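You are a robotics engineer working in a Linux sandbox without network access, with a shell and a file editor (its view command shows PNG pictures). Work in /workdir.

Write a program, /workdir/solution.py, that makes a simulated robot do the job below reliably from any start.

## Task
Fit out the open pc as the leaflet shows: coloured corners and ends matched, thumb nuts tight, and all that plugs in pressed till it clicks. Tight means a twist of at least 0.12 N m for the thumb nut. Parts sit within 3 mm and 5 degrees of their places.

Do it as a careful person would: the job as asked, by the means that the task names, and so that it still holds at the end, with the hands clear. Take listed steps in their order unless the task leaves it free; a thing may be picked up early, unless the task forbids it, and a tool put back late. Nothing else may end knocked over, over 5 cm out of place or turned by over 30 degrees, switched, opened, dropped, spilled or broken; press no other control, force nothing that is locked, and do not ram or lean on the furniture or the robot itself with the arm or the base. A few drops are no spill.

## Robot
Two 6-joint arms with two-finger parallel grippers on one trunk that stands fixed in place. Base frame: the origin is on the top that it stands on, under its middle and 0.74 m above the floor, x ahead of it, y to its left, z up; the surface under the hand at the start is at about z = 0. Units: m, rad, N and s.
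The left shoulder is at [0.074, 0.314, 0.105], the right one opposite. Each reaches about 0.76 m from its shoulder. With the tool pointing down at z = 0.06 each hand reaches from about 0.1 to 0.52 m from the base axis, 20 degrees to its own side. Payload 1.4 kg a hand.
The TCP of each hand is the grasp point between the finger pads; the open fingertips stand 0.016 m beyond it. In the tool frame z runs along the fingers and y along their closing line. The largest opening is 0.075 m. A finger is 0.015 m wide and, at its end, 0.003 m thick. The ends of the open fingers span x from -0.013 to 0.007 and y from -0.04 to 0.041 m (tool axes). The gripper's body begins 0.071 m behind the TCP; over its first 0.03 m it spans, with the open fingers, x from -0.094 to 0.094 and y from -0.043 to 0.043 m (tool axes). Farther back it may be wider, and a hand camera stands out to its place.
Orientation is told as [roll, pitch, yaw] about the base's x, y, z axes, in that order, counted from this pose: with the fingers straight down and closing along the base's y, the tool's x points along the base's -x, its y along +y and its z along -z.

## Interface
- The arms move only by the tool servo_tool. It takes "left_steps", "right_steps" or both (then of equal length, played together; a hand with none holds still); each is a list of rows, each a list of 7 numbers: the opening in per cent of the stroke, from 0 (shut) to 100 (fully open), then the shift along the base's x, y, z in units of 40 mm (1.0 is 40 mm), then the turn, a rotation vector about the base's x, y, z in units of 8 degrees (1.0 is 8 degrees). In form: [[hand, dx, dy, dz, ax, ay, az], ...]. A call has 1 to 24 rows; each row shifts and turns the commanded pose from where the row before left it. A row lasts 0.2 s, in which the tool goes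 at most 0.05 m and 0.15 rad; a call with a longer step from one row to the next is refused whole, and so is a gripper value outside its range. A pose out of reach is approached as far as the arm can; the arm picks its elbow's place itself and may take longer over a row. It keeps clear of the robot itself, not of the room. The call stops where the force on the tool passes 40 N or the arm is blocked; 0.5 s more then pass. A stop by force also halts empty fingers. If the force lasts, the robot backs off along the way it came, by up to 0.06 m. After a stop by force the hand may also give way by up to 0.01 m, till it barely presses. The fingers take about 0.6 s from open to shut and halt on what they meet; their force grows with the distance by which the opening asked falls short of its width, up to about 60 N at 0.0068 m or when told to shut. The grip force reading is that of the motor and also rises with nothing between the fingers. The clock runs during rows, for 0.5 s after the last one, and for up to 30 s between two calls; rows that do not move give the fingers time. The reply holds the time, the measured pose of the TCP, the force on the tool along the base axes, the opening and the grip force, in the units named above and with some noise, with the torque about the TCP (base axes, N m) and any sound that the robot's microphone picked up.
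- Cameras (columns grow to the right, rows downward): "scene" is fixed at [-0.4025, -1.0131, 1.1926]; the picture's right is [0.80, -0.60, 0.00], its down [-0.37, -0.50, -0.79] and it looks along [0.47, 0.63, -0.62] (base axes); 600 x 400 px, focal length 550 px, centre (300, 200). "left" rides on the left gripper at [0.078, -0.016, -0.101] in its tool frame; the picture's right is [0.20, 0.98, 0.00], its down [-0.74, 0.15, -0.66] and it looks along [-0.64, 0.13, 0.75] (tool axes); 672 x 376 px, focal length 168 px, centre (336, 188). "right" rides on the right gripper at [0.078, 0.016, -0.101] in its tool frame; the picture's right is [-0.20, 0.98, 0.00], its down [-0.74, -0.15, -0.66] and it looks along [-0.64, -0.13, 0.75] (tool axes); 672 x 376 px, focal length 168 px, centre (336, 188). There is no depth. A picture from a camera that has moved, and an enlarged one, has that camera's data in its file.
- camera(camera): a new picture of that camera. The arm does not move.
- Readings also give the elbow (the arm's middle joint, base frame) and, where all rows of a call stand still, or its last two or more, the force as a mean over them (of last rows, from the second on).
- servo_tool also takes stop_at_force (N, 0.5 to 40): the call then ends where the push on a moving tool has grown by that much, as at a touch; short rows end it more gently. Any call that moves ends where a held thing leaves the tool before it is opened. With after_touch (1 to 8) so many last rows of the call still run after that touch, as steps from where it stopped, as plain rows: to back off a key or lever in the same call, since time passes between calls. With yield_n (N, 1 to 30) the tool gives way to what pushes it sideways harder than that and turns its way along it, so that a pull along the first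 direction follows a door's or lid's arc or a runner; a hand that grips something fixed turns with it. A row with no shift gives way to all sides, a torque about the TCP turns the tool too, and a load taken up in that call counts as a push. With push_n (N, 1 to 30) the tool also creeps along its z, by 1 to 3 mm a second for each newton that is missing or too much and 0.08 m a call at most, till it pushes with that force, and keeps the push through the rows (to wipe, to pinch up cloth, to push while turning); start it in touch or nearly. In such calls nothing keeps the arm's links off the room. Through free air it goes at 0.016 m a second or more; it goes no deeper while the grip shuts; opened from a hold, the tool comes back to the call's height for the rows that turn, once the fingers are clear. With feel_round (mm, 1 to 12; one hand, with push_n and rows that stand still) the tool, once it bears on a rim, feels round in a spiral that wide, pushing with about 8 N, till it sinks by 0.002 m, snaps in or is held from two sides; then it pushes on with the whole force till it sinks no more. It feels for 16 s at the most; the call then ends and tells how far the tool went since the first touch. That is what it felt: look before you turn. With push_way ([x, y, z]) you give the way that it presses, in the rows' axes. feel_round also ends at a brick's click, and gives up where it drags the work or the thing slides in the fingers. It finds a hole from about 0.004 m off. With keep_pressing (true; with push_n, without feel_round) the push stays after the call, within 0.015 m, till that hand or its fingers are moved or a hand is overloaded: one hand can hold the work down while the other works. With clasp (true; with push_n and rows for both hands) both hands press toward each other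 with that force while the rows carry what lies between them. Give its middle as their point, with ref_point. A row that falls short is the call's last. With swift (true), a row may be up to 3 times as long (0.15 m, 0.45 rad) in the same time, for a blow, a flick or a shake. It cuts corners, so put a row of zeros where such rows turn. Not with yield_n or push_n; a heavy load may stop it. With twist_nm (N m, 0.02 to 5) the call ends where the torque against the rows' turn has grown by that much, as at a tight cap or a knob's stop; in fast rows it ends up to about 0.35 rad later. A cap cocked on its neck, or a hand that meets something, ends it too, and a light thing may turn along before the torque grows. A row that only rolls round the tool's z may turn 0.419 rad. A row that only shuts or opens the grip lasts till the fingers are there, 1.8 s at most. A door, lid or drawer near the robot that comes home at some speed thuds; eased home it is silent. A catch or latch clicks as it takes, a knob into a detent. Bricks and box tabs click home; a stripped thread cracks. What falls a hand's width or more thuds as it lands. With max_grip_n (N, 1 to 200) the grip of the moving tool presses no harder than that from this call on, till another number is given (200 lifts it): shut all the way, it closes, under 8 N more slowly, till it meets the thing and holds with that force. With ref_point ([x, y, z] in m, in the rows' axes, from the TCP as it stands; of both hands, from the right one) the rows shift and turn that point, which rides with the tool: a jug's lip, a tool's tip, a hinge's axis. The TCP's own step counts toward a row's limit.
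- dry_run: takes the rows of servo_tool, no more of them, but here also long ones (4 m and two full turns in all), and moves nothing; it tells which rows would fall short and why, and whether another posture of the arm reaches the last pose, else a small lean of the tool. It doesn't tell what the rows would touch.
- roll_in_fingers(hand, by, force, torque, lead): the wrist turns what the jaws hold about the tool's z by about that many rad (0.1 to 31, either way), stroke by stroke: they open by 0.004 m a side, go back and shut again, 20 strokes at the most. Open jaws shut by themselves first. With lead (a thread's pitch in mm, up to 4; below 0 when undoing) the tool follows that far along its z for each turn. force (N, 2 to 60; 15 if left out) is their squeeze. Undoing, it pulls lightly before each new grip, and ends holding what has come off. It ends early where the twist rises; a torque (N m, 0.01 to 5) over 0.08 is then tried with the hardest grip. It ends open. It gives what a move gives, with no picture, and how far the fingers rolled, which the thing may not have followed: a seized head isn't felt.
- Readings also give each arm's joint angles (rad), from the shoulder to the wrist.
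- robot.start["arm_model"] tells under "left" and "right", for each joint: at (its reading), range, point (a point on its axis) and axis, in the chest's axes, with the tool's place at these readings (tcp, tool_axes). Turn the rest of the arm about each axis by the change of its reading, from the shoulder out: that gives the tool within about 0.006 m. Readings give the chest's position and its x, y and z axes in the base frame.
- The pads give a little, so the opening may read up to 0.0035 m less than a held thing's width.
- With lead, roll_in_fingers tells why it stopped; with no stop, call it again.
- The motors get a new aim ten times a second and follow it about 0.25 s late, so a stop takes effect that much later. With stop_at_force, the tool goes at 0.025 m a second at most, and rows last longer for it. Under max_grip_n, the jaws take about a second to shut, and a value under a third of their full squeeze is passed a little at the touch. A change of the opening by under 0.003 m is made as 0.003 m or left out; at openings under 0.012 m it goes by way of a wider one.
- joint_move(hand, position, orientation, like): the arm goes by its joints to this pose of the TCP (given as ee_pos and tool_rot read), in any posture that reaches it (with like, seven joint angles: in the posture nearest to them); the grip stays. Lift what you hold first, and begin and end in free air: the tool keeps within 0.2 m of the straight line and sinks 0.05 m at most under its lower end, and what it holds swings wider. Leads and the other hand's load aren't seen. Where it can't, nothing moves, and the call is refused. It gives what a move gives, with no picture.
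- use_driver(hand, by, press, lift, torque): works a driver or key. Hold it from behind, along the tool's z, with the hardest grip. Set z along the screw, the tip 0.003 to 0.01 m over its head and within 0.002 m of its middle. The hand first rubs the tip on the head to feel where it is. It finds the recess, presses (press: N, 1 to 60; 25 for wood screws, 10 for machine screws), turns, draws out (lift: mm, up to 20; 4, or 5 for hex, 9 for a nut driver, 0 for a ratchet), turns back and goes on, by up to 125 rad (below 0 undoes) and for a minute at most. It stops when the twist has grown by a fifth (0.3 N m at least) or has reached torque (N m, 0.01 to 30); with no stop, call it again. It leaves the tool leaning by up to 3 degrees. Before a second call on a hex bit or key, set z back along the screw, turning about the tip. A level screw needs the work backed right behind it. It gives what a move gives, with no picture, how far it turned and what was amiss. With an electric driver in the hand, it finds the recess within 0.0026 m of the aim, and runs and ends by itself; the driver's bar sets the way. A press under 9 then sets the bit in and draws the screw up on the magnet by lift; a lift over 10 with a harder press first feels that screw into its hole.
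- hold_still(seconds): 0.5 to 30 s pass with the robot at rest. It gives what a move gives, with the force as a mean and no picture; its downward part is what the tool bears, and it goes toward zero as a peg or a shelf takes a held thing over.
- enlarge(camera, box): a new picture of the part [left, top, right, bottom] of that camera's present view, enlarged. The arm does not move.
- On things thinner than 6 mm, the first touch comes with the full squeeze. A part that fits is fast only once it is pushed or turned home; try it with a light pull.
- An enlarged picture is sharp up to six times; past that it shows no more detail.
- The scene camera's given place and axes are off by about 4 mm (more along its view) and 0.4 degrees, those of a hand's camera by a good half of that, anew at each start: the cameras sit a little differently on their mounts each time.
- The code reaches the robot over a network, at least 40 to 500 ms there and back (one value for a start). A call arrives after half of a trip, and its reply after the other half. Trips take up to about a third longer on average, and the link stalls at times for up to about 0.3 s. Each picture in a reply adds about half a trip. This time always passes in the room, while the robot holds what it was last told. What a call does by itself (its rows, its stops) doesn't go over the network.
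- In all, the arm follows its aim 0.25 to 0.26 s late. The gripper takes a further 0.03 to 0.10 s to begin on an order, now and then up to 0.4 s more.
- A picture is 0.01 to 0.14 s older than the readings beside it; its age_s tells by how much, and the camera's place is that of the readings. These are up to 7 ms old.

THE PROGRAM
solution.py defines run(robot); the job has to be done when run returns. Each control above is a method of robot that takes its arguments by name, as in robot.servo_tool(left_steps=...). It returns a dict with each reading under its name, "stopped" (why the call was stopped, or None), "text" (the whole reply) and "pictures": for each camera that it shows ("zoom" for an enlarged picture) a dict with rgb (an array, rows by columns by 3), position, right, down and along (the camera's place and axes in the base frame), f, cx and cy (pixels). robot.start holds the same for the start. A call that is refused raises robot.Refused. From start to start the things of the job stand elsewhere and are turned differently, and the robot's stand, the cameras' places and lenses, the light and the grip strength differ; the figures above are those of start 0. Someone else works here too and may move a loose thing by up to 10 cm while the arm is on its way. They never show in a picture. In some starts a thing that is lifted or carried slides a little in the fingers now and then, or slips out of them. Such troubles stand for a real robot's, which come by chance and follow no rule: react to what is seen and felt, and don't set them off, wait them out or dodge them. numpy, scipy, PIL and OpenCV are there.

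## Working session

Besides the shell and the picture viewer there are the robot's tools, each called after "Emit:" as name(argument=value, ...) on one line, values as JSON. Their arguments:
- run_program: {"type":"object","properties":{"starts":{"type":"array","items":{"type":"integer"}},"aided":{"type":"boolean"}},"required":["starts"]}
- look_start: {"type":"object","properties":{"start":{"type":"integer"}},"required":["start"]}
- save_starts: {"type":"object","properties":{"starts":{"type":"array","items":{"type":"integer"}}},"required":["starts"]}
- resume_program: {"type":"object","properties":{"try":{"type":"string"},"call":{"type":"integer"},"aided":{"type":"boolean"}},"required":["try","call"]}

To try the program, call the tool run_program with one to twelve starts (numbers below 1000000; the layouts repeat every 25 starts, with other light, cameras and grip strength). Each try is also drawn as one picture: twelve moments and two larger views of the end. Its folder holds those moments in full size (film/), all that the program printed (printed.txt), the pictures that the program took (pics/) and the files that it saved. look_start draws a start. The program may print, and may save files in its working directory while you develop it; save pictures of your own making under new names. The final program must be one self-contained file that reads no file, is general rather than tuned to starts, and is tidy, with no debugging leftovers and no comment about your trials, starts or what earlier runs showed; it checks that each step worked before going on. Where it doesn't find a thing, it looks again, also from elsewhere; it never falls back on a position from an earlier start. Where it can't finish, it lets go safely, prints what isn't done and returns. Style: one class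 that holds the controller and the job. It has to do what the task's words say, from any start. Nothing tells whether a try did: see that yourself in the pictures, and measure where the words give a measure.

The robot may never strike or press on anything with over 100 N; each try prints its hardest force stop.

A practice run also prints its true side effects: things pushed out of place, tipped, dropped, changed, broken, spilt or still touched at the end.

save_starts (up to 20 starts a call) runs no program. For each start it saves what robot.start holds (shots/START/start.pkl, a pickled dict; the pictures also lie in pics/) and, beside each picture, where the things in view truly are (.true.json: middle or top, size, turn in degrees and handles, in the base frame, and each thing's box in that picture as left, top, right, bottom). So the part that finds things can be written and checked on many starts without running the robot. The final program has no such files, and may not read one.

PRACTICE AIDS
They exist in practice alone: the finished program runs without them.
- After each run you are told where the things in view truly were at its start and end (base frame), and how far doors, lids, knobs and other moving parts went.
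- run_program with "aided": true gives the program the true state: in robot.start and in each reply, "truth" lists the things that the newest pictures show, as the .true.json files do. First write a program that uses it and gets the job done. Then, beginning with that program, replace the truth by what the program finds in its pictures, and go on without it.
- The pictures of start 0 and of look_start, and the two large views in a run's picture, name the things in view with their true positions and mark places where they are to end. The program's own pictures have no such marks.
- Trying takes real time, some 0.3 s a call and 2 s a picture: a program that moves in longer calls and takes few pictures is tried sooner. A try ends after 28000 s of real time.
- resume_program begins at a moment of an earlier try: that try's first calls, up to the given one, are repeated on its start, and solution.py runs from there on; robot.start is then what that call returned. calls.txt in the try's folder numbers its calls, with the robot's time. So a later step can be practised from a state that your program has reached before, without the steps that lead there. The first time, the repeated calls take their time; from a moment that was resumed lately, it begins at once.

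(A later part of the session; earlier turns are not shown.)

```bash
cd /workdir && cat src/a_head.py src/f_plan.py src/j_plan.py src/k_work.py
```

```text
"""Fits out the open PC as its leaflet shows, with two arms and their hand cameras.

Every thing is a small model of convex solids. The cameras lay these models on their pictures to
tell where things are, and the same models keep the hands clear of what stands around. Lengths are
in m, except in the models, which are in mm.
"""
import functools
import heapq
import itertools
import math
from types import SimpleNamespace as Record

import cv2
import numpy as np
from scipy.optimize import least_squares
from scipy.spatial import ConvexHull
from scipy.spatial.transform import Rotation

cv2.setNumThreads(1)
MM = 0.001
DEG = math.pi / 180
UP = np.array([0.0, 0.0, 1.0])
DOWNWARD = np.diag([-1.0, 1.0, -1.0])
X, Y, Z = range(3)


# ---------------------------------------------------------------- poses (singly or in stacks)

def spin(axis, angle):
    angle = np.asarray(angle, float)
    i, j = (axis + 1) % 3, (axis + 2) % 3
    out = np.zeros(angle.shape + (3, 3))
    out[..., axis, axis] = 1
    out[..., i, i] = out[..., j, j] = np.cos(angle)
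    out[..., j, i] = np.sin(angle)
    out[..., i, j] = -out[..., j, i]
    return out


def exp_rot(vector):
    return Rotation.from_rotvec(vector).as_matrix()


def log_rot(matrix):
    return Rotation.from_matrix(matrix).as_rotvec()


def pose(rotation=np.eye(3), position=(0, 0, 0)):
    out = np.zeros(np.broadcast_shapes(np.shape(rotation)[:-2], np.shape(position)[:-1]) + (4, 4))
    out[..., :3, :3], out[..., :3, 3], out[..., 3, 3] = rotation, position, 1
    return out


def inverse(frame):
    back = np.swapaxes(frame[..., :3, :3], -1, -2)
    return pose(back, -(back @ frame[..., :3, 3:])[..., 0])


def apply(frame, points):
    """Points in a frame's axes, told in its parent's."""
    turned = np.asarray(points, float) @ np.swapaxes(frame[..., :3, :3], -1, -2)
    stacked = frame.ndim > 2 and np.ndim(points) > 1
    return turned + (frame[..., None, :3, 3] if stacked else frame[..., :3, 3])


def shifted(frame, shift):
    return pose(frame[..., :3, :3], frame[..., :3, 3] + shift)


def level(frame):
    """The frame set upright on the table."""
    return pose(spin(Z, math.atan2(frame[Y, X], frame[X, X])), frame[:3, 3] * [1, 1, 0])


def nudged(frame, step):
    """The frame after a small step (turn, shift) in its own axes."""
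    return frame @ pose(exp_rot(step[..., :3]), step[..., 3:])


def gap(start, end):
    """The step (turn, shift) in start's axes that leads to end."""
    between = inverse(start) @ end
    return np.concatenate([log_rot(between[..., :3, :3]), between[..., :3, 3]], -1)


def length(vector):
    return np.linalg.norm(vector, axis=-1)


def unit(vector):
    return np.asarray(vector, float) / np.maximum(length(vector), 1e-12)[..., None]


def axes_from(along, across):
    """The rotation whose z is along and whose y is as near to across as may be."""
    along = unit(along)
    first = unit(np.cross(across, along))
    return np.stack(np.broadcast_arrays(first, np.cross(along, first), along), -1)


def doubt(degrees, millimetres):
    """The covariance of a step, from its spreads about and along the axes."""
    return np.diag(np.r_[np.ones(3) * degrees * DEG, np.ones(3) * millimetres * MM] ** 2)

# ---------------------------------------------------------------- planning

HOVER = 0.04
BACK = pose(position=[0, 0, -HOVER])
PECKS = np.array([(0, 0), (0, 0), (1.3, 0), (-1.3, 0), (0, 1.3), (0, -1.3), (2, 2), (-2, -2), (2, -2), (-2, 2)]) * MM
PITCH = 0.8 * MM
TIGHT = 0.17    # N m
THIN = 2.5 * MM    # a grip up to this width can't be told from an empty one by the opening
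REGRIP = 4    # what a change of grip costs a plan
SETBACKS = 12    # borne in one step before it is given up


def cheapest(costs):
    """The indices of the finite costs, the lowest first."""
    return np.argsort(costs)[:np.isfinite(costs).sum()]


def grip_of(load):
    return as_grips([(inverse(load.pose), load.width, 0)])


def holding(load, frame, height):
    """The tool's pose at which a held part is this high over a pose."""
    return shifted(frame, height * UP) @ inverse(load.pose)


def varied(grips, costs, count):
    """The indices of cheap grips of which no two are much alike."""
    return thin_out(grips.pose[:len(costs)], costs, [PAD, [0, 0, -0.06], [-0.05, 0, -0.03]], count, 0.016)


def passing_costs(first, second):
    """What it costs to pass a part from each of the first grips to each of the second."""
    room = room_between(first, second)
    return np.where(room > 2 * MM, REGRIP + 6 * MM / np.maximum(room, MM), np.inf)


@functools.lru_cache(2)
def meeting_poses(side):
    """Tool poses, spread at random, that an arm reaches with ease in the air between the two arms."""
    random = np.random.default_rng(1)
    tools = pose(Rotation.from_quat(random.normal(size=(40000, 4))).as_matrix(),
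                 random.uniform([0.17, -0.12, 0.1], [0.42, 0.12, 0.32], (40000, 3)))
    return tools[leeway(unchain(side, tools)) > 0.15][:4000]

    # ------------------------------------------------------------ choosing grips

    def rate(self, arm, tools, widths, rise):
        """What it costs to have the open hand at each of these poses and to lift it from there."""
        joints = self.solve(arm, tools)
        ease = np.minimum(self.reach(arm, joints), self.reach(arm, self.solve(arm, shifted(tools, rise * UP))))
        chosen = np.nonzero((ease > 0.03) & (tools[:, Z, Z] < -0.5) & (np.abs(tools[:, Z, Y]) < 0.75))[0]
        other = self.other(arm)
        parked = Record(**{**vars(other), "joints": self.parking(other), "load": None})
        costs = np.full(len(tools), np.inf)
        for batch in np.array_split(chosen, len(chosen) // 100 + 1) if len(chosen) else []:
            room = self.room(arm, joints[batch], np.minimum(widths[batch] + 2 * SLACK, STROKE), None, parked)
            costs[batch] = np.where(room > 0.5 * MM, 4 * MM / (np.abs(room) + MM) + 0.04 / ease[batch], np.inf)
        return costs + self.distrust(arm, joints)

    def distrust(self, arm, joints):
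        """What it costs to come near postures in which something went wrong; it also makes the plans vary."""
        near = [3 * np.exp(-(length(joints - tried) / 0.4) ** 2) for who, tried in filter(None, self.setbacks) if who is arm]
        return sum(near) + 0.5 * len(self.setbacks) * self.random.random(len(joints))

    def rate_picks(self, arm, kind, frames, grips):
        """What it costs to pick a part up or set it down, for each of its poses and each grip."""
        tools = frames[:, None] @ grips.pose
        lever = length((apply(tools, PAD) - apply(frames, kind.shape.middle)[:, None])[..., :2])
        costs = self.rate(arm, tools.reshape(-1, 4, 4), np.tile(grips.width, len(frames)), 0.5 * HOVER)
        return costs.reshape(lever.shape) + grips.cost + (lever / 0.06) ** 2 + 2 * (1 + tools[..., Z, Z])

    def rate_seats(self, arm, kind, frames, grips):
        """What it costs to press a part home, for each of its poses there and each grip."""
        tools = (frames[:, None] @ grips.pose).reshape(-1, 4, 4)
        costs = self.rate(arm, tools, np.tile(grips.width, len(frames)), kind.entry + 0.012)
        lead = deflection(arm.side, self.solve(arm, tools), -kind.force * UP)
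        costs += 15 * np.maximum((lead / MOST_LEAD).max(1) - 0.85, 0) + (2 + kind.force / 6) * (1 + tools[:, Z, Z])
        lever = length(apply(grips.pose, PAD)[:, :2]) / (0.012 + 0.25 * kind.shape.high[:2].max())
        return costs.reshape(len(frames), -1) + grips.cost + lever ** 2 * (0.25 + kind.force / 48)

    def raised(self, frame, grips):
        """The grips for a part that lies in this pose, raised where the fingertips would meet what is under it."""
        corners = np.array([(x, y, TIP) for x in (-0.006, 0.006) for y in (-SLACK, SLACK)])
        tips = apply(frame @ grips.pose, corners + np.sign(corners) * [0, 0.5, 0] * grips.width[:, None, None])
        rise = np.clip(1.2 * MM - room_over(self.levels, tips - 0.01 * UP).min(1) - 0.01, 0, 3 * MM)
        grips = grips.copy()
        grips.pose = grips.approach = shifted(grips.pose, rise[:, None] * frame[Z, :3])
        grips.cost += rise / (2 * MM)
        return grips

    def picks(self, arm, part, askew):
        """A part's grips with what it costs to pick it up in each.

        If need be the fingers close askew and wider, and so turn the part into the grip."""
        grips = self.raised(part.pose, part.kind.grips)
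        grips.cost = self.rate_picks(arm, part.kind, part.pose[None], grips)[0]
        upper = np.nonzero((part.pose @ grips.pose)[:, Z, Z] < -0.3)[0]
        if askew and len(upper):
            index = self.random.choice(upper, 12000)
            steps = self.random.uniform(-1, 1, (len(index), 6)) * [25 * DEG, 4 * DEG, 30 * DEG, 3 * MM, 2 * MM, 0]
            steps *= self.random.random((len(index), 1)) ** 0.5
            trials = part.kind.grips[index]
            trials.pose = nudged(trials.pose @ pose(position=PAD), steps) @ pose(position=-PAD)
            trials.cost += 2 + (length(steps[:, :3]) / (14 * DEG)) ** 2
            near = np.nonzero(self.reach(arm, self.solve(arm, part.pose @ trials.pose)) > 0.03)[0][:2500]
            index, trials = index[near], self.raised(part.pose, trials[near])
            points = apply(inverse(trials.pose), part.kind.skin)
            for _ in range(5):
                tight = room_to_hand(points, np.minimum(trials.width[:, None] + 2 * SLACK, STROKE)).min(1, initial=1) < 2 * MM
                trials.width += 4 * MM * tight
            index, trials = index[~tight], self.raised(part.pose, trials[~tight])
            costs = self.rate_picks(arm, part.kind, part.pose[None], trials)[0]
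            for k in cheapest(costs):
                if costs[k] < grips.cost[index[k]]:
                    grips[index[k]] = (*grips[index[k]].item()[:2], costs[k], trials.pose[k],
                                       min(trials.width[k] + 2 * SLACK, STROKE))
        return grips

    def seat_poses(self, kind, seat):
        return self.pc.pose @ pose(position=seat) @ kind.turns

    def plan(self, part, seat, askew=False):
        """The cheapest way to bring a part to its seat: its cost, the first arm and grip, and what follows."""
        kind, count = part.kind, len(part.kind.turns)
        self.chart(part)
        seats = self.seat_poses(kind, seat)
        best, holds, ends = Record(cost=np.inf), {}, {}
        for arm in self.arms:
            ends[arm.name] = np.tile(self.rate_seats(arm, kind, seats, kind.grips[:len(kind.grips) // count]).min(0), count)
            if arm.load:
                grips = grip_of(arm.load)
                costs = self.rate_seats(arm, kind, seats, grips).min(0)
            elif self.other(arm).load:
                continue
            else:
                grips = self.picks(arm, part, askew)
                costs = grips.cost + ends[arm.name]
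            if costs.min() < best.cost:
                best = Record(cost=costs.min(), arm=arm, grip=grips[costs.argmin()], then=functools.partial(self.insert, arm, seat))
            holds[arm.name] = grips[varied(grips, grips.cost, 24)]
        for planner in (self.plan_relay, self.plan_handovers):
            best = planner(kind, holds, ends, best)
        trace('plan', kind.name, 'holds', [len(h) for h in holds.values()], 'ends', np.array([e.min() for e in ends.values()]), 'cost %.1f' % best.cost, *([best.arm.name, best.then.func.__name__] if best.cost < 99 else []))  #dbg
        if best.cost > 15 and not askew and not any(arm.load for arm in self.arms):
            return self.plan(part, seat, True)
        return best

    def free_spots(self, radius, count, least=5 * MM):
        """Places where the table is bare within this radius, the handiest for both arms first."""
        places = np.array([(x, y, 0) for x in np.arange(0.1, 0.5, 0.015) for y in np.arange(-0.5, 0.5, 0.015)])
        disc = np.array([spin(Z, angle)[:, X] * r for angle in np.arange(0, 6.28, 0.3) for r in np.arange(0, radius, 0.006)])
        room = room_over(self.levels, places[:, None] + disc + 2 * MM * UP, 20).min(1)
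        awkward = np.max([length(places - shoulder(side)) for side in (1, -1)], 0) - 4 * room + (room < 5 * MM)
        spots = []
        for place in places[np.argsort(awkward)][room[np.argsort(awkward)] > least]:
            if len(spots) < count and all(length(place - spot) > 0.04 for spot in spots):
                spots.append(place)
        return np.reshape(spots, (-1, 3))

    def plan_relay(self, kind, holds, ends, best):
        """The best plan, or a cheaper one in which the part is set down on the table and taken up anew."""
        if not kind.stands or best.cost < 2 + REGRIP:
            return best
        places = self.free_spots(length(kind.shape.high[:2]) + 0.006, 6)
        spots = pose(spin(Z, np.arange(12) * 30 * DEG), places[:, None]).reshape(-1, 4, 4)
        onward = np.full(len(spots), np.inf)
        for arm in self.arms if len(spots) else []:
            chosen = varied(kind.grips, ends[arm.name][:len(kind.grips) // len(kind.turns)], 8)
            if len(chosen):
                costs = self.rate_picks(arm, kind, spots, self.raised(spots[0], kind.grips[chosen])) + ends[arm.name][chosen]
                onward = np.minimum(onward, costs.min(1))
        for arm in self.arms if len(spots) else []:
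            grips = holds.get(arm.name, [])[:12]
            if len(grips):
                costs = self.rate_picks(arm, kind, spots, grips) + onward[:, None] + REGRIP
                spot, k = np.unravel_index(costs.argmin(), costs.shape)
                if costs.min() < best.cost:
                    best = Record(cost=costs.min(), arm=arm, grip=grips[k], then=functools.partial(self.set_down, arm, spots[spot]))
        return best

    def plan_handovers(self, kind, holds, ends, best):
        """The best plan, or a cheaper one in which the hands pass the part to each other once or more."""
        least = min(grips.cost.min(initial=np.inf) for grips in holds.values())
        awkward = kind.grips.cost + (length(apply(kind.grips.pose, PAD) - kind.shape.middle) / 0.06) ** 2
        for passes in range(3):
            onward = {}
            for giver in self.arms:
                ahead = ends[self.other(giver).name]
                chosen = varied(kind.grips, np.where(least + REGRIP + ahead < best.cost, ahead, np.inf), 60)
                grips, own = kind.grips[chosen], holds.get(giver.name, kind.grips[:0])
                costs = own.cost[:, None] + passing_costs(own, grips) + ahead[chosen]
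                for i, j in zip(*np.unravel_index(cheapest(costs.ravel())[:12], costs.shape)) if costs.size else []:
                    joints = self.meeting(giver, own[i], grips[j]) if costs[i, j] < best.cost else None
                    if joints is not None:
                        best = Record(cost=costs[i, j], arm=giver, grip=own[i],
                                      then=functools.partial(self.hand_over, giver, joints, grips[j]))
                onward[giver.name] = grips, ahead[chosen]
            if passes == 2 or best.cost < least + (passes + 2) * REGRIP + 2:
                break
            between = self.random.permutation(len(kind.grips))[:300]
            ends = {name: np.full(len(kind.grips), np.inf) for name in ends}
            for name, (grips, ahead) in onward.items():
                costs = passing_costs(kind.grips[between], grips[:24]) + ahead[:24]
                ends[name][between] = awkward[between] + costs.min(1, initial=np.inf)
        return best

    def meeting(self, giver, held, grip):
        """The giver's joint angles at which the other hand can come to this grip, or None."""
        taker = self.other(giver)
        tools = meeting_poses(giver.side)
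        theirs = tools @ inverse(held.pose) @ grip.pose
        joints = [self.solve(arm, np.stack([own, own @ BACK], 1)) for arm, own in ((giver, tools), (taker, theirs))]
        ease = np.minimum(self.reach(giver, joints[0]), self.reach(taker, joints[1])).min(1)
        doubts = self.distrust(giver, joints[0][:, 0]) + self.distrust(taker, joints[1][:, 1])
        for k in np.argsort(0.6 * tools[:, Z, 3] - np.minimum(ease, 0.3) + 0.05 * doubts)[:10]:
            if ease[k] > 0.08 and all(
                    self.room(arm, own[k], width).min() > 0.025 and self.room(arm, own[k], width, None, Record(
                        **{**vars(self.other(arm)), "joints": others[k, 0], "load": None, "width": across})).min() > 2 * MM
                    for arm, own, others, width, across in ((giver, *joints, held.width, grip.width),
                                                            (taker, *joints[::-1], grip.width, held.width))):
                return joints[0][k, 0]
        return None

    # ------------------------------------------------------------ moving finely

    def ease(self, arm, joints, rest=3):
        """A short smooth move of the command to these joint angles."""
        start = unchain(arm.side, arm.aim)
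        step = gap(arm.aim, chain(arm.side, joints).tool)
        count = 4 + int(max(length(step[:3]) / 0.06, length(step[3:]) / 0.02))
        shares = (1 - np.cos(np.arange(1, count + 1) * math.pi / count)) / 2
        return self.send(arm, chain(arm.side, start + shares[:, None] * (joints - start)).tool, rest)

    def learn(self, arm, tool):
        """Learns by how much the joints trail on their way to this pose; gives what is left to go."""
        arm.trim = np.clip(arm.trim + 0.8 * (self.solve(arm, tool) - arm.joints - arm.play), -0.1, 0.1)
        here = self.tool(arm)
        trace('   step z %.1f left' % (here[2, 3] / MM), (tool - here)[:3, 3] / MM, 'rot', gap(here, tool)[:3] / DEG, 'F', arm.force, 'lead', (unchain(arm.side, arm.aim) - arm.joints) * 1e3, level=2)  #dbg
        return Record(shift=(tool - here)[:3, 3], turn=length(gap(here, tool)[:3]))

    def step_to(self, arm, tool):
        self.unhindered(arm, self.ease(arm, self.solve(arm, tool) + arm.trim))
        return self.learn(arm, tool)

    def strain(self, arm, way):
        """The force with which the hand pushes this way, beyond what friction may take."""
        here = self.tool(arm)
        slope = (self.solve(arm, shifted(here, MM * way)) - self.solve(arm, here)) / MM
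        return (STIFFNESS * (unchain(arm.side, arm.aim) - arm.joints)) @ slope - FRICTION @ np.abs(slope)

    def relax(self, arm):
        """Takes the push off the hand and leaves it where it is."""
        arm.trim = np.zeros(6)
        self.ease(arm, arm.joints, 2)

    def steer(self, arm, tool, within, weights=1):
        """Brings the tool to this pose in free air."""
        for _ in range(7):
            left = self.step_to(arm, tool)
            if length(left.shift * weights) < within and left.turn < 12 * within:
                break

    def creep(self, arm, tool, stride):
        """Goes straight to this pose step by step; gives how far short of it something stopped the hand."""
        start = self.tool(arm)[:3, 3]
        way, distance = unit(tool[:3, 3] - start), length(tool[:3, 3] - start)
        left, stalls = distance, 0
        for _ in range(int(distance / stride) + 10):
            before = left
            self.step_to(arm, shifted(tool, -way * max(left - stride, 0)))
            left, strain = (tool[:3, 3] - self.tool(arm)[:3, 3]) @ way, self.strain(arm, way)
            stalls = (stalls + 1 + (strain > 4)) * (before - left < 0.4 * stride and strain > 1)
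            if left < 0.6 * MM or stalls > 1:
                break
        return left

    def press(self, arm, most, aside, clicks):
        """Presses the held part down ever harder, and with a force aside, till more clicks are heard or the force is at its most."""
        joints = arm.joints
        lean = lambda force: self.ease(arm, joints + deflection(arm.side, joints, force), 2)
        for force in (8, 16, 22, 27, 31, 35, 38, 41, 44, 47, 50):
            halted = lean(aside - force * UP)["halt"]
            trace('   press', force, 'moved', (self.tool(arm) - self.links(arm, joints).tool)[:3, 3] / MM, 'F', arm.force, level=1.5)  #dbg
            if halted or self.clicks > clicks or arm.force[Z] > most or force > 1.4 * most:
                break
        trace('pressed', force, 'F', arm.force, 'click' if self.clicks > clicks else 'silent')  #dbg
        if force > 8:
            lean(-3 * UP)
        self.relax(arm)

    def withdraw(self, arm, shift, rest=0):
        """Moves the hand straight by this shift, as far as the arm reaches."""
        joints = self.solve(arm, shifted(self.tool(arm), np.linspace(0, 1, 9)[1:, None] * shift))
        trim = FRICTION / STIFFNESS * np.tanh((joints[-1] - arm.joints) / 0.02)
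        if arm.load:
            trim += deflection(arm.side, arm.joints, 1.5 * UP)
        joints = joints[np.minimum.accumulate(self.reach(arm, joints + trim) > 0.005)]
        if len(joints) and length(shift) > MM:
            arm.trim = trim
            self.glide(arm, joints + trim, 0.3, rest)

    def go_near(self, arm, tool):
        """Brings the tool to this pose by a clear way, at last from above, and lets it settle there."""
        self.attempt = arm, self.solve(arm, tool)
        if np.abs(self.solve(arm, tool) - arm.joints).max() > 0.12:
            above = shifted(tool, self.headroom(arm, tool))
            self.travel(arm, self.solve(arm, above))
            if above[Z, 3] > tool[Z, 3]:
                self.steer(arm, above, 4 * MM, [1, 1, 0.3])
        self.steer(arm, tool, 3 * MM)
```

```bash
cd /workdir && cat src/l_look.py src/m_hand.py src/n_job.py
```

```text
    # ------------------------------------------------------------ looking closely

    def look_over(self, arm, shape, frame, spare):
        return self.look_at(arm, apply(frame, shape.bulk[0].points), spare)

    def post_witness(self, arm, shape, frame):
        """Brings the other hand to where its camera sees a shape from the side; gives a list of the hands that see it."""
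        other, links = self.other(arm), self.links(arm, arm.joints)
        points = apply(frame, shape.skin[::len(shape.skin) // 20 + 1])
        middle = points.mean(0)
        joints = self.viewpoints(other, np.tile(middle, (6000, 1)), (0.18, 0.55), 0.35 if middle[Z] < 0.1 else -0.2)[:400]
        sights = (self.links(other, joints).tool @ other.mount)[:, :3, 3] - middle
        lines = points + np.geomspace(0.008, 0.16, 8)[:, None, None, None] * unit(sights)[:, None]
        free = (room_over(self.levels, lines) >= 0) & (room_along(*links.points[2:4], lines) > 0.04)
        free &= room_beside(hand_solids(arm.side, round(arm.width, 3)), apply(inverse(links.tool), lines)) > 0
        parallax = length(np.cross(unit(sights), unit((links.tool @ arm.mount)[:3, 3] - middle)))
        worth = free.all(0).mean(1) * parallax * (0.7 + np.abs(unit(sights) @ links.tool[:3, Y]))
        options = joints[np.argsort(-worth / np.maximum(length(sights), 0.28))[:80]]
        for goal in options[self.room_for(other, options) > 0.04][:4] if len(options) else []:
            waypoints = self.route(other, goal)
            if waypoints:
                self.glide(other, waypoints, rest=3)
                return [arm, other]
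        trace('NO WITNESS', len(joints))  #dbg
        return [arm]

    def inspect(self, arm, part):
        """Tells from close by where a resting part is; gives how far that is from where it was thought to be."""
        kind, before = part.kind, part.pose
        view, = self.prepare([self.look_over(arm, part.shape, part.pose, 0.02)], [part])
        others = self.scene([part])
        rest = lambda frame: bedded(kind, frame, view.pose[:3, 3])
        best = weigh([view], kind, rest(before), others)
        rivals = [weigh([view], kind, rest(frame), others) for frame in mistakable(kind, before)]
        if best.merit < 0.3:
            near = lambda points: length(points - apply(before, part.shape.middle)) < 0.04
            rivals.append(detect([view], kind, near, self.present([part]), self.random) or best)
        best = max([best] + [seen for seen in rivals if seen.merit > 1.07 * best.merit], key=lambda seen: seen.merit)
        trace('inspect', kind.name, 'found %.2f look %.2f' % (best.found, best.look), steps(before, best.pose), 'at', best.pose[:3, 3] / MM, 'rivals', ' '.join('%.2f' % (r.merit / (best.merit + 1e-6)) for r in rivals))  #dbg
        shot([view], part.shape, best.pose, others, 'inspect')  #dbg
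        if best.merit < 0.13:
            self.lose(part, "is not where it was", doubted=True)
        part.pose = aligned(kind, rest(best.pose), before)
        return length(apply(part.pose, part.shape.skin) - apply(before, part.shape.skin)).max()

    def lose(self, part, why, doubted=False):
        """Strikes off a part's pose, so that it will be looked for, lying any way up."""
        part.last, part.pose, part.seat = apply(part.pose, part.shape.middle), None, None
        part.kind, part.misses = tumbled(part.kind), 0
        part.doubted += [part.last] * doubted
        raise Trouble(f"the {part.kind.name} {why}")

    def miss_load(self, arm):
        load, arm.load = arm.load, None
        load.part.pose = self.tool(arm) @ load.pose
        self.lose(load.part, "slipped out of the fingers")

    def feel_load(self, arm):
        """Checks that the part is still between the fingers; gives its pose."""
        if arm.load.width > THIN and arm.width < 0.6 * MM:
            self.miss_load(arm)
        arm.load.part.pose = self.tool(arm) @ arm.load.pose
        return arm.load.part.pose

    def fit_load(self, arm, views, others):
        """Tells from these views, its own hand's first, how a part sits in the fingers; gives how well it shows."""
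        load, tool = arm.load, views[0].tool
        spread = about(pose(position=-PAD) @ load.pose, doubt([1, 3, 1], [2, 0.8, 2])) / (1 if len(views) > 1 else 6)
        seen = home_in(views, load.part.shape, tool @ load.pose, spread, others, self.random, 0.9, 4, 1.25 if load.sure else 1.1)
        trace('load', load.part.kind.name, 'views %d found %.2f width %.1f' % (len(views), seen.found, arm.width / MM), steps(pose(position=PAD), aligned(load.part.kind, inverse(tool) @ seen.pose, load.pose) @ inverse(load.pose) @ pose(position=PAD)))  #dbg
        shot(views, load.part.shape, seen.pose, others, 'load')  #dbg
        if seen.found > 0.2:
            load.pose = aligned(load.part.kind, inverse(tool) @ seen.pose, load.pose)
            load.sure |= len(views) > 1
        return seen.found

    def check_load(self, arm, witness=False):
        """Looks how the part sits in the fingers, in free air; gives how well it shows."""
        shape, frame = arm.load.part.shape, self.feel_load(arm)
        hands = self.post_witness(arm, shape, frame) if witness else [arm]
        views = [self.look_over(arm, shape, self.feel_load(arm), 0.015)]
        for other in hands[1:]:
            fingers, tool = fingers_shape(round(arm.width, 4)), views[0].tool
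            side = self.look_at(other, np.r_[apply(frame, shape.skin), apply(tool, fingers.skin)], 0.01)
            holder = side.own.pop(1)
            if register(side, fingers, tool, apply(tool, PAD), [(shape, frame)], self.random) > 0.2:
                side.own.append(holder)
                views.append(side)
        return self.fit_load(arm, views, [])

    def show_load(self, arm):
        """Holds the part up between the arms for a look from both."""
        options = self.solve(arm, meeting_poses(arm.side)[:600])
        options = options[np.argsort(length(options - arm.joints))[:100]]
        self.travel(arm, options[np.minimum(self.room_for(arm, options), 0.06).argmax()])
        self.check_load(arm, witness=True)
        arm.load.sure = True

    def move_pc(self, frame):
        """Enters that the PC now stands at this pose, with all that is fitted in it."""
        trace('PC MOVED', steps(self.pc.pose, level(frame)))  #dbg
        shift = level(frame) @ inverse(self.pc.pose)
        for thing in [self.pc] + [thing for thing in self.things if thing.seat is not None]:
            thing.pose = shift @ thing.pose
        self.chart()

    def seat_views(self, hands, part, place):
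        """Pictures of a part and its place in the PC from these hands, each laid onto what the part is fitted to."""
        base = next((t for t in self.things if t.kind and t.kind.name == part.kind.base), self.pc)
        points = np.r_[apply(part.pose, part.shape.skin), apply(self.pc.pose @ place, np.c_[0.05 * np.array(SIGNS), np.zeros(4)])]
        views = []
        for hand in hands:
            view, middle = self.look_at(hand, points, 0.008), apply(self.pc.pose, place[:3, 3])
            others, eye = self.scene([base, part]) + [(part.shape, part.pose)], view.pose
            found = register(view, base.shape, base.pose, middle, others, self.random)
            shot([view], base.shape, base.pose, others, 'base')  #dbg
            drift = eye @ inverse(view.pose)
            if found > 0.2 and not views and length((apply(drift, middle) - middle)[:2]) > 4 * MM:
                before = self.pc.pose
                self.move_pc(drift @ before)
                move_view(view, self.pc.pose @ inverse(before))
            if found > 0.2:
                views.append(view)
            elif not views:
                self.pc.astray = True
                raise Trouble(f"the seat of the {part.kind.name} could not be made out")
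        return views

    def as_read(self, view, place):
        """A place in the PC as the readings of the arm that took this view have it."""
        return self.links(view.arm, view.joints).tool @ inverse(view.tool) @ self.pc.pose @ place

    def sight_seat(self, hands, place):
        """Looks at the held part over its place; gives that as the first hand's readings have it."""
        arm = hands[0]
        self.feel_load(arm)
        views = self.seat_views(hands, arm.load.part, place)
        self.fit_load(arm, views, self.scene())
        return self.as_read(views[0], place)

    def check_seated(self, hands, part, place):
        """Looks at a part that was let go in its place; tells by how much it stands too high."""
        views = self.seat_views(hands, part, place)
        others, shape, frame = self.scene([part]), part.shape, self.pc.pose @ place
        seen = home_in(views, shape, part.pose, about(pose(position=-shape.middle), doubt(1.5, 1.5)), others, self.random, 0.4, 4, 1.2)
        part.pose = aligned(part.kind, seen.pose, frame)
        off = gap(frame, part.pose)
        trace('seated', part.kind.name, 'views %d found %.2f' % (len(views), seen.found), steps(frame, part.pose))  #dbg
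        shot(views, shape, part.pose, others, 'seated')  #dbg
        if seen.found < 0.15:
            self.lose(part, "is not to be seen in its seat")
        if length(off[3:5]) > 3.5 * MM or length(off[:2]) > part.kind.slant or off[5] > part.kind.proud + 2.2 * MM:
            part.kind, part.seat = tumbled(part.kind), None
            raise Trouble(f"the {part.kind.name} does not sit well")
        return off[5]

    # ------------------------------------------------------------ handling the parts

    def grasp(self, arm, part, grip):
        """Shuts the fingers and checks that the part is between them."""
        opening = arm.opening
        for _ in range(3):
            self.grip(arm, 0)
            if arm.width < grip.width:
                break
        trace('closed width %.1f for %.1f' % (arm.width / MM, grip.width / MM), level=1 if abs(arm.width - grip.width + MM) > MM else 2)  #dbg
        widest = max(grip.width + 2.5 * MM, grip.opening - 2 * SLACK + 2.5 * MM)
        if not max(grip.width - 5.5 * MM, 0.6 * MM if grip.width > THIN else -MM) < arm.width < widest:
            self.grip(arm, opening)
            self.miss(part, "was missed by the fingers")
        arm.load = Record(part=part, pose=inverse(grip.pose), width=grip.width, sure=False)

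    def miss(self, part, why):
        """Gives up a try at a part; after two of them it is looked for anew."""
        part.misses += 1
        if part.misses > 1 and not any(arm.load for arm in self.arms):
            self.lose(part, why, doubted=True)
        raise Trouble(f"the {part.kind.name} {why}")

    def release(self, arm):
        load, arm.load = arm.load, None
        load.part.pose = self.tool(arm) @ load.pose
        self.grip(arm, max(load.width, arm.width) + 2 * SLACK)

    def way_in(self, arm, part, tool):
        """The shift back from a grip on a part along which the open hand comes to it most freely."""
        upward = unit(UP - tool[:3, Y] * tool[Z, Y])
        ways = unit(np.array([upward, upward - tool[:3, Z], -tool[:3, Z]]))
        shifts = ways[:, None] * np.linspace(0.25, 1, 7)[:, None] * HOVER
        tools = shifted(tool, shifts.reshape(-1, 3))
        joints = self.solve(arm, tools)
        room = np.minimum(self.room(arm, joints, arm.opening),
                          room_to_hand(apply(inverse(tools) @ part.pose, part.kind.skin), arm.opening).min(1))
        reached = np.minimum.accumulate(self.reach(arm, joints).reshape(3, -1) > 0.015, 1)
        worth = np.minimum(np.minimum.accumulate(room.reshape(3, -1), 1), 3.5 * MM) + 0.1 * shifts[..., Z]
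        return shifts.reshape(-1, 3)[np.where(reached, worth, -1).argmax()]

    def take(self, arm, part, grip):
        """Picks a part up, unless a close look shows it to lie otherwise."""
        self.chart()
        self.park(self.other(arm))
        self.grip(arm, grip.opening)
        self.chart(part)
        back = self.way_in(arm, part, part.pose @ grip.approach)
        self.chart()
        self.go_near(arm, shifted(part.pose @ grip.approach, back))
        if self.inspect(arm, part) > 5 * MM:
            return
        self.chart(part)
        tool, lay = part.pose @ grip.approach, part.pose
        self.steer(arm, shifted(tool, 0.75 * back), 1.5 * MM)
        tips = apply(tool, [(x, y * arm.opening / 2, TIP) for x in (-0.006, 0.006) for y in (-1, 1)])
        beyond = 2.5 * MM * (room_over(self.levels, tips, 9).min() < 2.5 * MM and apply(lay, part.kind.skin)[:, Z].max() < tips[:, Z].min() + 0.012)
        if self.creep(arm, shifted(tool, -beyond * unit(back)), 8 * MM) > 3 * MM + beyond:
            self.miss(part, "could not be got at")
        if beyond:
            self.relax(arm)
        self.grasp(arm, part, grip)
        self.withdraw(arm, HOVER * UP, 3)
        if arm.width > grip.width + 1.5 * MM:
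            arm.load.pose = inverse(grip.approach)
        found = self.check_load(arm)
        if grip.width <= THIN:
            view = self.look_over(arm, part.shape, lay, 0.02)
            if fit([view], part.shape, lay, doubt(1, 2), self.scene()).found > found:
                self.creep(arm, tool, 8 * MM)
                self.release(arm)
                self.miss(part, "did not come up")
        part.misses = 0

    def set_down(self, arm, frame):
        """Stands the held part on the table."""
        self.chart()
        self.park(self.other(arm))
        self.go_near(arm, shifted(frame @ inverse(arm.load.pose), 0.5 * HOVER * UP))
        self.check_load(arm)
        if self.creep(arm, shifted(frame @ inverse(arm.load.pose), -4 * MM * UP), 5 * MM) > 11 * MM:
            raise Trouble(f"something lies where the {arm.load.part.kind.name} was to be set down")
        self.relax(arm)
        self.release(arm)
        self.withdraw(arm, HOVER * UP)

    def put_down(self, arm):
        """Lays the held part on the table, on a side of its own if the grip allows."""
        load, part = arm.load, arm.load.part
        self.chart()
        part.kind = tumbled(part.kind)
        hanging = spin(Y, np.array([-30, 0, 30]) * DEG) @ DOWNWARD @ load.pose[:3, :3]
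        turns = spin(Z, np.arange(8)[:, None] * 45 * DEG) @ np.r_[part.kind.rests, hanging]
        points = apply(pose(turns.reshape(-1, 3, 3)), part.shape.skin)
        feet = np.c_[points.mean(1)[:, :2], points[..., Z].min(1)]
        spots = self.free_spots(length(part.shape.high - part.shape.low) / 2, 5, least=-1)
        frames = pose(turns.reshape(-1, 3, 3), spots[:, None] - feet).reshape(-1, 4, 4)
        shaky = 10 * (np.arange(turns.shape[1]) >= len(part.kind.rests)) + 60 * np.ptp(points[:turns.shape[1], :, Z], axis=1)
        costs = self.rate_picks(arm, part.kind, frames, grip_of(load)).reshape(-1, len(shaky)) + shaky
        if np.isinf(costs.min()):
            raise Trouble(f"there is no place to put the {part.kind.name} down")
        self.set_down(arm, frames[costs.argmin()])

    def hand_over(self, giver, joints, grip):
        """Passes the held part to the other hand."""
        taker, part = self.other(giver), giver.load.part
        self.chart()
        self.park(taker)
        self.grip(taker, grip.opening)
        self.go_near(giver, self.links(giver, joints).tool)
        before = giver.load.pose
        self.check_load(giver, witness=True)
        if length(apply(giver.load.pose @ grip.pose, PAD) - apply(before @ grip.pose, PAD)) > 6 * MM:
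            return
        frame = self.feel_load(giver)
        self.attempt = taker, self.solve(taker, frame @ grip.pose @ BACK)
        self.travel(*self.attempt)
        self.steer(taker, frame @ grip.pose @ BACK, 3 * MM)
        for back in (0.6, 0):
            self.feel_load(giver)
            view = self.look_over(taker, part.shape, frame, 0.02)
            spread = about(pose(position=-part.shape.middle), doubt(0.6, 3 if back else 1.5))
            seen = home_in([view], part.shape, frame, spread, [], self.random, 0.3)
            trace('offer found %.2f' % seen.found, steps(frame, seen.pose))  #dbg
            shot([view], part.shape, seen.pose, [], 'offer')  #dbg
            frame = seen.pose if seen.found > 0.2 else frame
            if self.creep(taker, frame @ grip.pose @ pose(position=[0, 0, -back * HOVER]), 8 * MM) > 3 * MM:
                raise Trouble(f"the {taker.name} hand could not get at the {part.kind.name}")
        self.grasp(taker, part, grip)
        self.release(giver)
        self.withdraw(giver, -HOVER * self.tool(giver)[:3, Z])
        self.glide(giver, self.route(giver, self.parking(giver)) or [giver.joints])
        self.check_load(taker)

    def insert(self, arm, seat):
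        """Brings the held part over its seat and fits it, unless a look shows that its grip won't do."""
        load, part, kind = arm.load, arm.load.part, arm.load.part.kind
        self.chart()
        self.park(self.other(arm))
        costs = lambda: self.rate_seats(arm, kind, self.seat_poses(kind, seat), grip_of(load))[:, 0]
        turn = costs().argmin()
        place = pose(position=seat) @ kind.turns[turn]
        self.go_near(arm, holding(load, self.pc.pose @ place, kind.entry + 0.012))
        hands = self.post_witness(arm, part.shape, shifted(self.pc.pose @ place, kind.entry * UP))
        if len(hands) == 1 and not load.sure:
            return self.show_load(arm)
        seen = self.sight_seat(hands, place)
        if np.isinf(costs()[turn]):
            return
        self.steer(arm, holding(load, seen, kind.entry + 0.007), 1.5 * MM)
        clicks = self.clicks
        seen = self.push_home(hands, place)
        self.release(arm)
        part.pose = self.pc.pose @ place @ inverse(seen) @ part.pose
        self.withdraw(arm, 0.7 * HOVER * UP, 3)
        if kind.clicks and self.clicks <= clicks:
            self.lose(part, "came out again")
        height = 0 if kind.clicks else self.check_seated(hands, part, place)
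        part.seat, part.pose = seat, shifted(self.pc.pose @ place, (height if kind.proud else 0) * UP)

    def push_home(self, hands, place):
        """Feels the held part into its place and presses it; gives the place as the hand's readings have it."""
        arm, clicks = hands[0], self.clicks
        load, kind = arm.load, arm.load.part.kind
        seen, pecks, strays = self.sight_seat(hands, place), list(PECKS), 0
        aim = lambda: shifted(seen, seen[:3, :2] @ pecks[0])
        while pecks:
            self.steer(arm, holding(load, aim(), kind.entry + 0.003), 0.5 * MM, [1, 1, 0.25])
            self.creep(arm, holding(load, aim(), -3 * MM), 3 * MM)
            trace('touch', steps(seen, self.tool(arm) @ load.pose), 'F', arm.force, 'click' if self.clicks > clicks else '')  #dbg
            if self.clicks > clicks:
                self.relax(arm)
                return seen
            seen = self.sight_seat(hands, place)
            held = self.tool(arm) @ load.pose
            height, miss = apply(inverse(seen) @ held, load.part.shape.foot)[:, Z].max(), (aim() - held)[:3, 3] * [1, 1, 0]
            trace('  seen', steps(seen, held), 'height %.1f' % (height / MM), 'peck', pecks[0] / MM)  #dbg
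            on_aim = length(miss) < (0.8 + 0.25 * strays) * MM
            shallow = height < kind.entry + 2.5 * MM < 0.011 and (kind.clicks or strays or len(pecks) < len(PECKS))
            if height < 0.65 * kind.entry + 0.2 * kind.proud or (on_aim and shallow):
                self.press(arm, kind.force, 3 * miss / max(length(miss), 0.8 * MM), clicks)
                if self.clicks > clicks or not kind.clicks:
                    return seen
                on_aim = True
            else:
                self.relax(arm)
            pecks, strays = (pecks[1:], 0) if on_aim or strays > 2 else (pecks, strays + 1)
            self.withdraw(arm, (kind.entry + 4 * MM - min(height, kind.entry)) * UP, 2)
            if on_aim:
                seen = self.sight_seat(hands, place)
        raise Trouble(f"the {kind.name} does not go home")

    # ------------------------------------------------------------ the thumb nuts

    def plan_strokes(self, nut):
        """The arm that can turn a nut farthest in one grip, and the tool's poses on that stroke in the nut's axes."""
        self.chart(nut)
        turns = pose(spin(Z, np.arange(0, -360, -10) * DEG), [0, 0, 0.0295])
        best = Record(worth=0)
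        for arm, tilt in itertools.product(self.arms, range(0, 41, 8)):
            grips = turns @ pose(spin(Y, -tilt * DEG) @ DOWNWARD) @ pose(position=[0, 0, -TIP])
            costs = self.rate(arm, self.pc.pose @ pose(position=nut.seat) @ grips, np.full(36, 0.022), 0.02)
            order = np.roll(np.arange(36), -costs.argmax())
            run = max(np.split(order, np.nonzero(np.isinf(costs[order]))[0]), key=len)[1:]
            run = run[max(len(run) - 18, 0) // 2:][:18]
            worth = (len(run) - 1) * (1 - tilt / 55) - costs[run].mean() if len(run) > 3 else 0
            if worth > best.worth:
                best = Record(worth=worth, arm=arm, grips=grips[run])
        if best.worth == 0:
            raise Trouble("no way was found to turn the thumb nut")
        trace('strokes', best.arm.name, 'tilt %.0f' % (math.acos(-best.grips[0][Z, Z]) / DEG), 'run', len(best.grips))  #dbg
        return best.arm, best.grips

    def stroke(self, arm, tools, twist):
        """Grips a nut, turns it through these poses and goes back open; gives the angle and whether the twist stopped it."""
        start, joints = self.tool(arm), self.solve(arm, tools)
        if length((tools[0] - start)[:3, 3] * [1, 1, 0.7]) > 2.5 * MM:
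            self.steer(arm, tools[0], 1.5 * MM, [1, 1, 0.6])
        leads = np.linspace(1, 1.5, len(joints))[:, None] * deflection(arm.side, joints, -2.5 * UP)
        leads[-1] = 0
        arm.opening = 0
        reply = self.send(arm, np.r_[[arm.aim], self.paced(arm, (joints + leads)[1:])], twist_nm=twist)
        tight, width, end = "torque" in str(reply["halt"]), arm.width, self.tool(arm)
        reached = length(gap(tools, end)[:, :3]).argmin()
        trace('stroke %.0f' % (length(gap(start, end)[:3]) / DEG), 'w %.1f tq' % (width / MM), arm.torque[2] * 1e3, 'F', arm.force, (start - tools[0])[:3, 3] / MM, (end - tools[reached])[:3, 3] / MM, 'tight' if tight else reply['halt'] or '', level=1.5)  #dbg
        if not tight:
            self.unhindered(arm, reply)
        if abs(width - 0.0155) > 3 * MM:
            raise Trouble("the fingers missed the thumb nut")
        arm.opening = 0.033
        back = self.solve(arm, shifted(tools[reached::-1], np.minimum(np.arange(reached, -1, -1), 2)[:, None] * MM * UP))
        self.unhindered(arm, self.send(arm, np.r_[[arm.aim], self.paced(arm, back + arm.trim)], 1))
        if reached > 2:
            self.learn(arm, tools[0])
        return length(gap(start, end)[:3]), tight

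    def tighten(self, nut):
        """Screws a nut down on its stud; tells whether it is tight."""
        arm, grips = self.plan_strokes(nut)
        place = pose(position=nut.seat)
        left = max(gap(self.pc.pose @ place, nut.pose)[5], 0)
        self.chart()
        self.park(self.other(arm))
        self.grip(arm, 0.033)
        self.go_near(arm, shifted(self.pc.pose @ place @ grips[0], (left + 0.018) * UP))
        seen = self.as_read(self.seat_views([arm], nut, place)[0], place)
        tools = lambda: shifted(seen, max(left, 0) * UP) @ grips
        stops = 0
        try:
            if self.creep(arm, tools()[0], 8 * MM) > 4 * MM:
                raise Trouble("the fingers met something over the thumb nut")
            while stops < 2 and left > -3 * MM:
                angle, tight = self.stroke(arm, tools(), TIGHT if left > -MM else 0.8 * TIGHT)
                left -= PITCH * max(angle, 0.5) / (2 * math.pi)
                stops = stops + 1 if tight else 0
        finally:
            self.grip(arm, 0.033)
        trace('tightened: left %.1f stops %d' % (left / MM, stops))  #dbg
        self.withdraw(arm, 0.7 * HOVER * UP)
        nut.pose = shifted(self.pc.pose @ place, max(left, 0) * UP)
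        hands = self.post_witness(arm, nut.shape, nut.pose)
        height = self.check_seated(hands, nut, place)
        nut.pose = shifted(self.pc.pose @ place, max(height, 0) * UP)
        return height < 1.8 * MM and stops == 2

    # ------------------------------------------------------------ the steps of the leaflet

    def recover(self):
        """Eases both hands off whatever they touch and takes them clear."""
        self.chart()
        for arm in sorted(self.arms, key=lambda arm: bool(arm.load)):
            try:
                self.relax(arm)
                if not arm.load and arm.width < MM:
                    self.grip(arm, 2 * SLACK)
                tool = self.tool(arm)
                room = lambda tools: self.room_for(arm, self.solve(arm, tools))
                if room(tool[None])[0] < 0.02:
                    ways = HOVER * np.array([UP, -tool[:3, Z]])
                    self.withdraw(arm, ways[(room(shifted(tool, ways / 3)) + room(shifted(tool, ways))).argmax()])
                self.anchor(arm)
                if not arm.load:
                    self.park(arm)
            except (Trouble, self.robot.Refused) as trouble:
                print(f"While clearing the hands, {trouble}.")

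    def persist(self, step, *arguments):
        """Repeats a step till it tells that it is done, and clears the hands after each setback."""
        self.setbacks = []
        for _ in range(6 * SETBACKS):
            try:
                if step(*arguments):
                    return
            except (Trouble, self.robot.Refused) as trouble:
                print(f"Trying again: {trouble}.")
                save(self, 'trouble')  #dbg
                self.recover()
                self.setbacks.append(self.attempt)
                if len(self.setbacks) > SETBACKS:
                    raise Trouble(trouble) from None
        raise Trouble("it does not get on")

    def advance(self, kind, seat):
        """Does the next thing that brings a part of this kind into this seat; tells whether it is home."""
        if self.pc.astray:
            self.look_for_pc()
        parts = [thing for thing in self.things if thing.kind and thing.kind.name == kind.name]
        for part in parts:
            if part.seat is not None and np.array_equal(part.seat, seat):
                return not kind.proud or self.tighten(part)
        for part in parts:
            if part.pose is None and (part.last is not None or all(p.pose is None or p.seat is not None for p in parts)):
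                self.look_for(part)
        holder = next((arm for arm in self.arms if arm.load), None)
        if holder:
            self.feel_load(holder)
            plan = self.plan(holder.load.part, seat)
            plan.then() if plan.cost < np.inf else self.put_down(holder)
            return False
        loose = [part for part in parts if part.seat is None and part.pose is not None]
        if not loose:
            raise Trouble(f"no {kind.name} was found")
        strayed = [part for part in loose if self.in_pc(apply(part.pose, part.shape.middle)[None])[0]]
        part, plan = min(((part, self.plan(part, seat)) for part in strayed or loose), key=lambda pair: pair[1].cost)
        if plan.cost == np.inf:
            self.lose(part, "lies where no grip was found for it", doubted=True)
        self.take(plan.arm, part, plan.grip)
        return False

    def let_go(self):
        """Puts what is held down on the table, gently, and takes both hands away."""
        for arm in self.arms * 3:
            try:
                if arm.load:
                    self.put_down(arm)
            except (Trouble, self.robot.Refused) as trouble:
                print(f"While letting go, {trouble}.")
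                self.recover()
                self.setbacks.append(self.attempt)
        self.recover()

    def get_ready(self):
        """Finds the PC, learns the arms' errors on it and takes stock of the table."""
        views = [view for arm in self.arms for view in self.sweep(arm, (0.6, -0.1, -0.8))]
        self.pc.pose = self.find_pc(views)
        self.calibrate()
        self.take_stock(views)
        return True

    def work(self):
        """Does the job in the leaflet's order."""
        steps = [(kind, seat) for kind in self.kinds for seat in kind.seats]
        try:
            self.wake()
            self.persist(self.get_ready)
            while steps:
                self.persist(self.advance, *steps[0])
                steps.pop(0)
            print("The PC is fitted out.")
        except (Trouble, self.robot.Refused) as trouble:
            print(f"Stopped: {trouble}. Not fitted: {', '.join(kind.name for kind, _ in steps)}.")
        self.let_go()


def run(robot):
    Assembler(robot).work()
```

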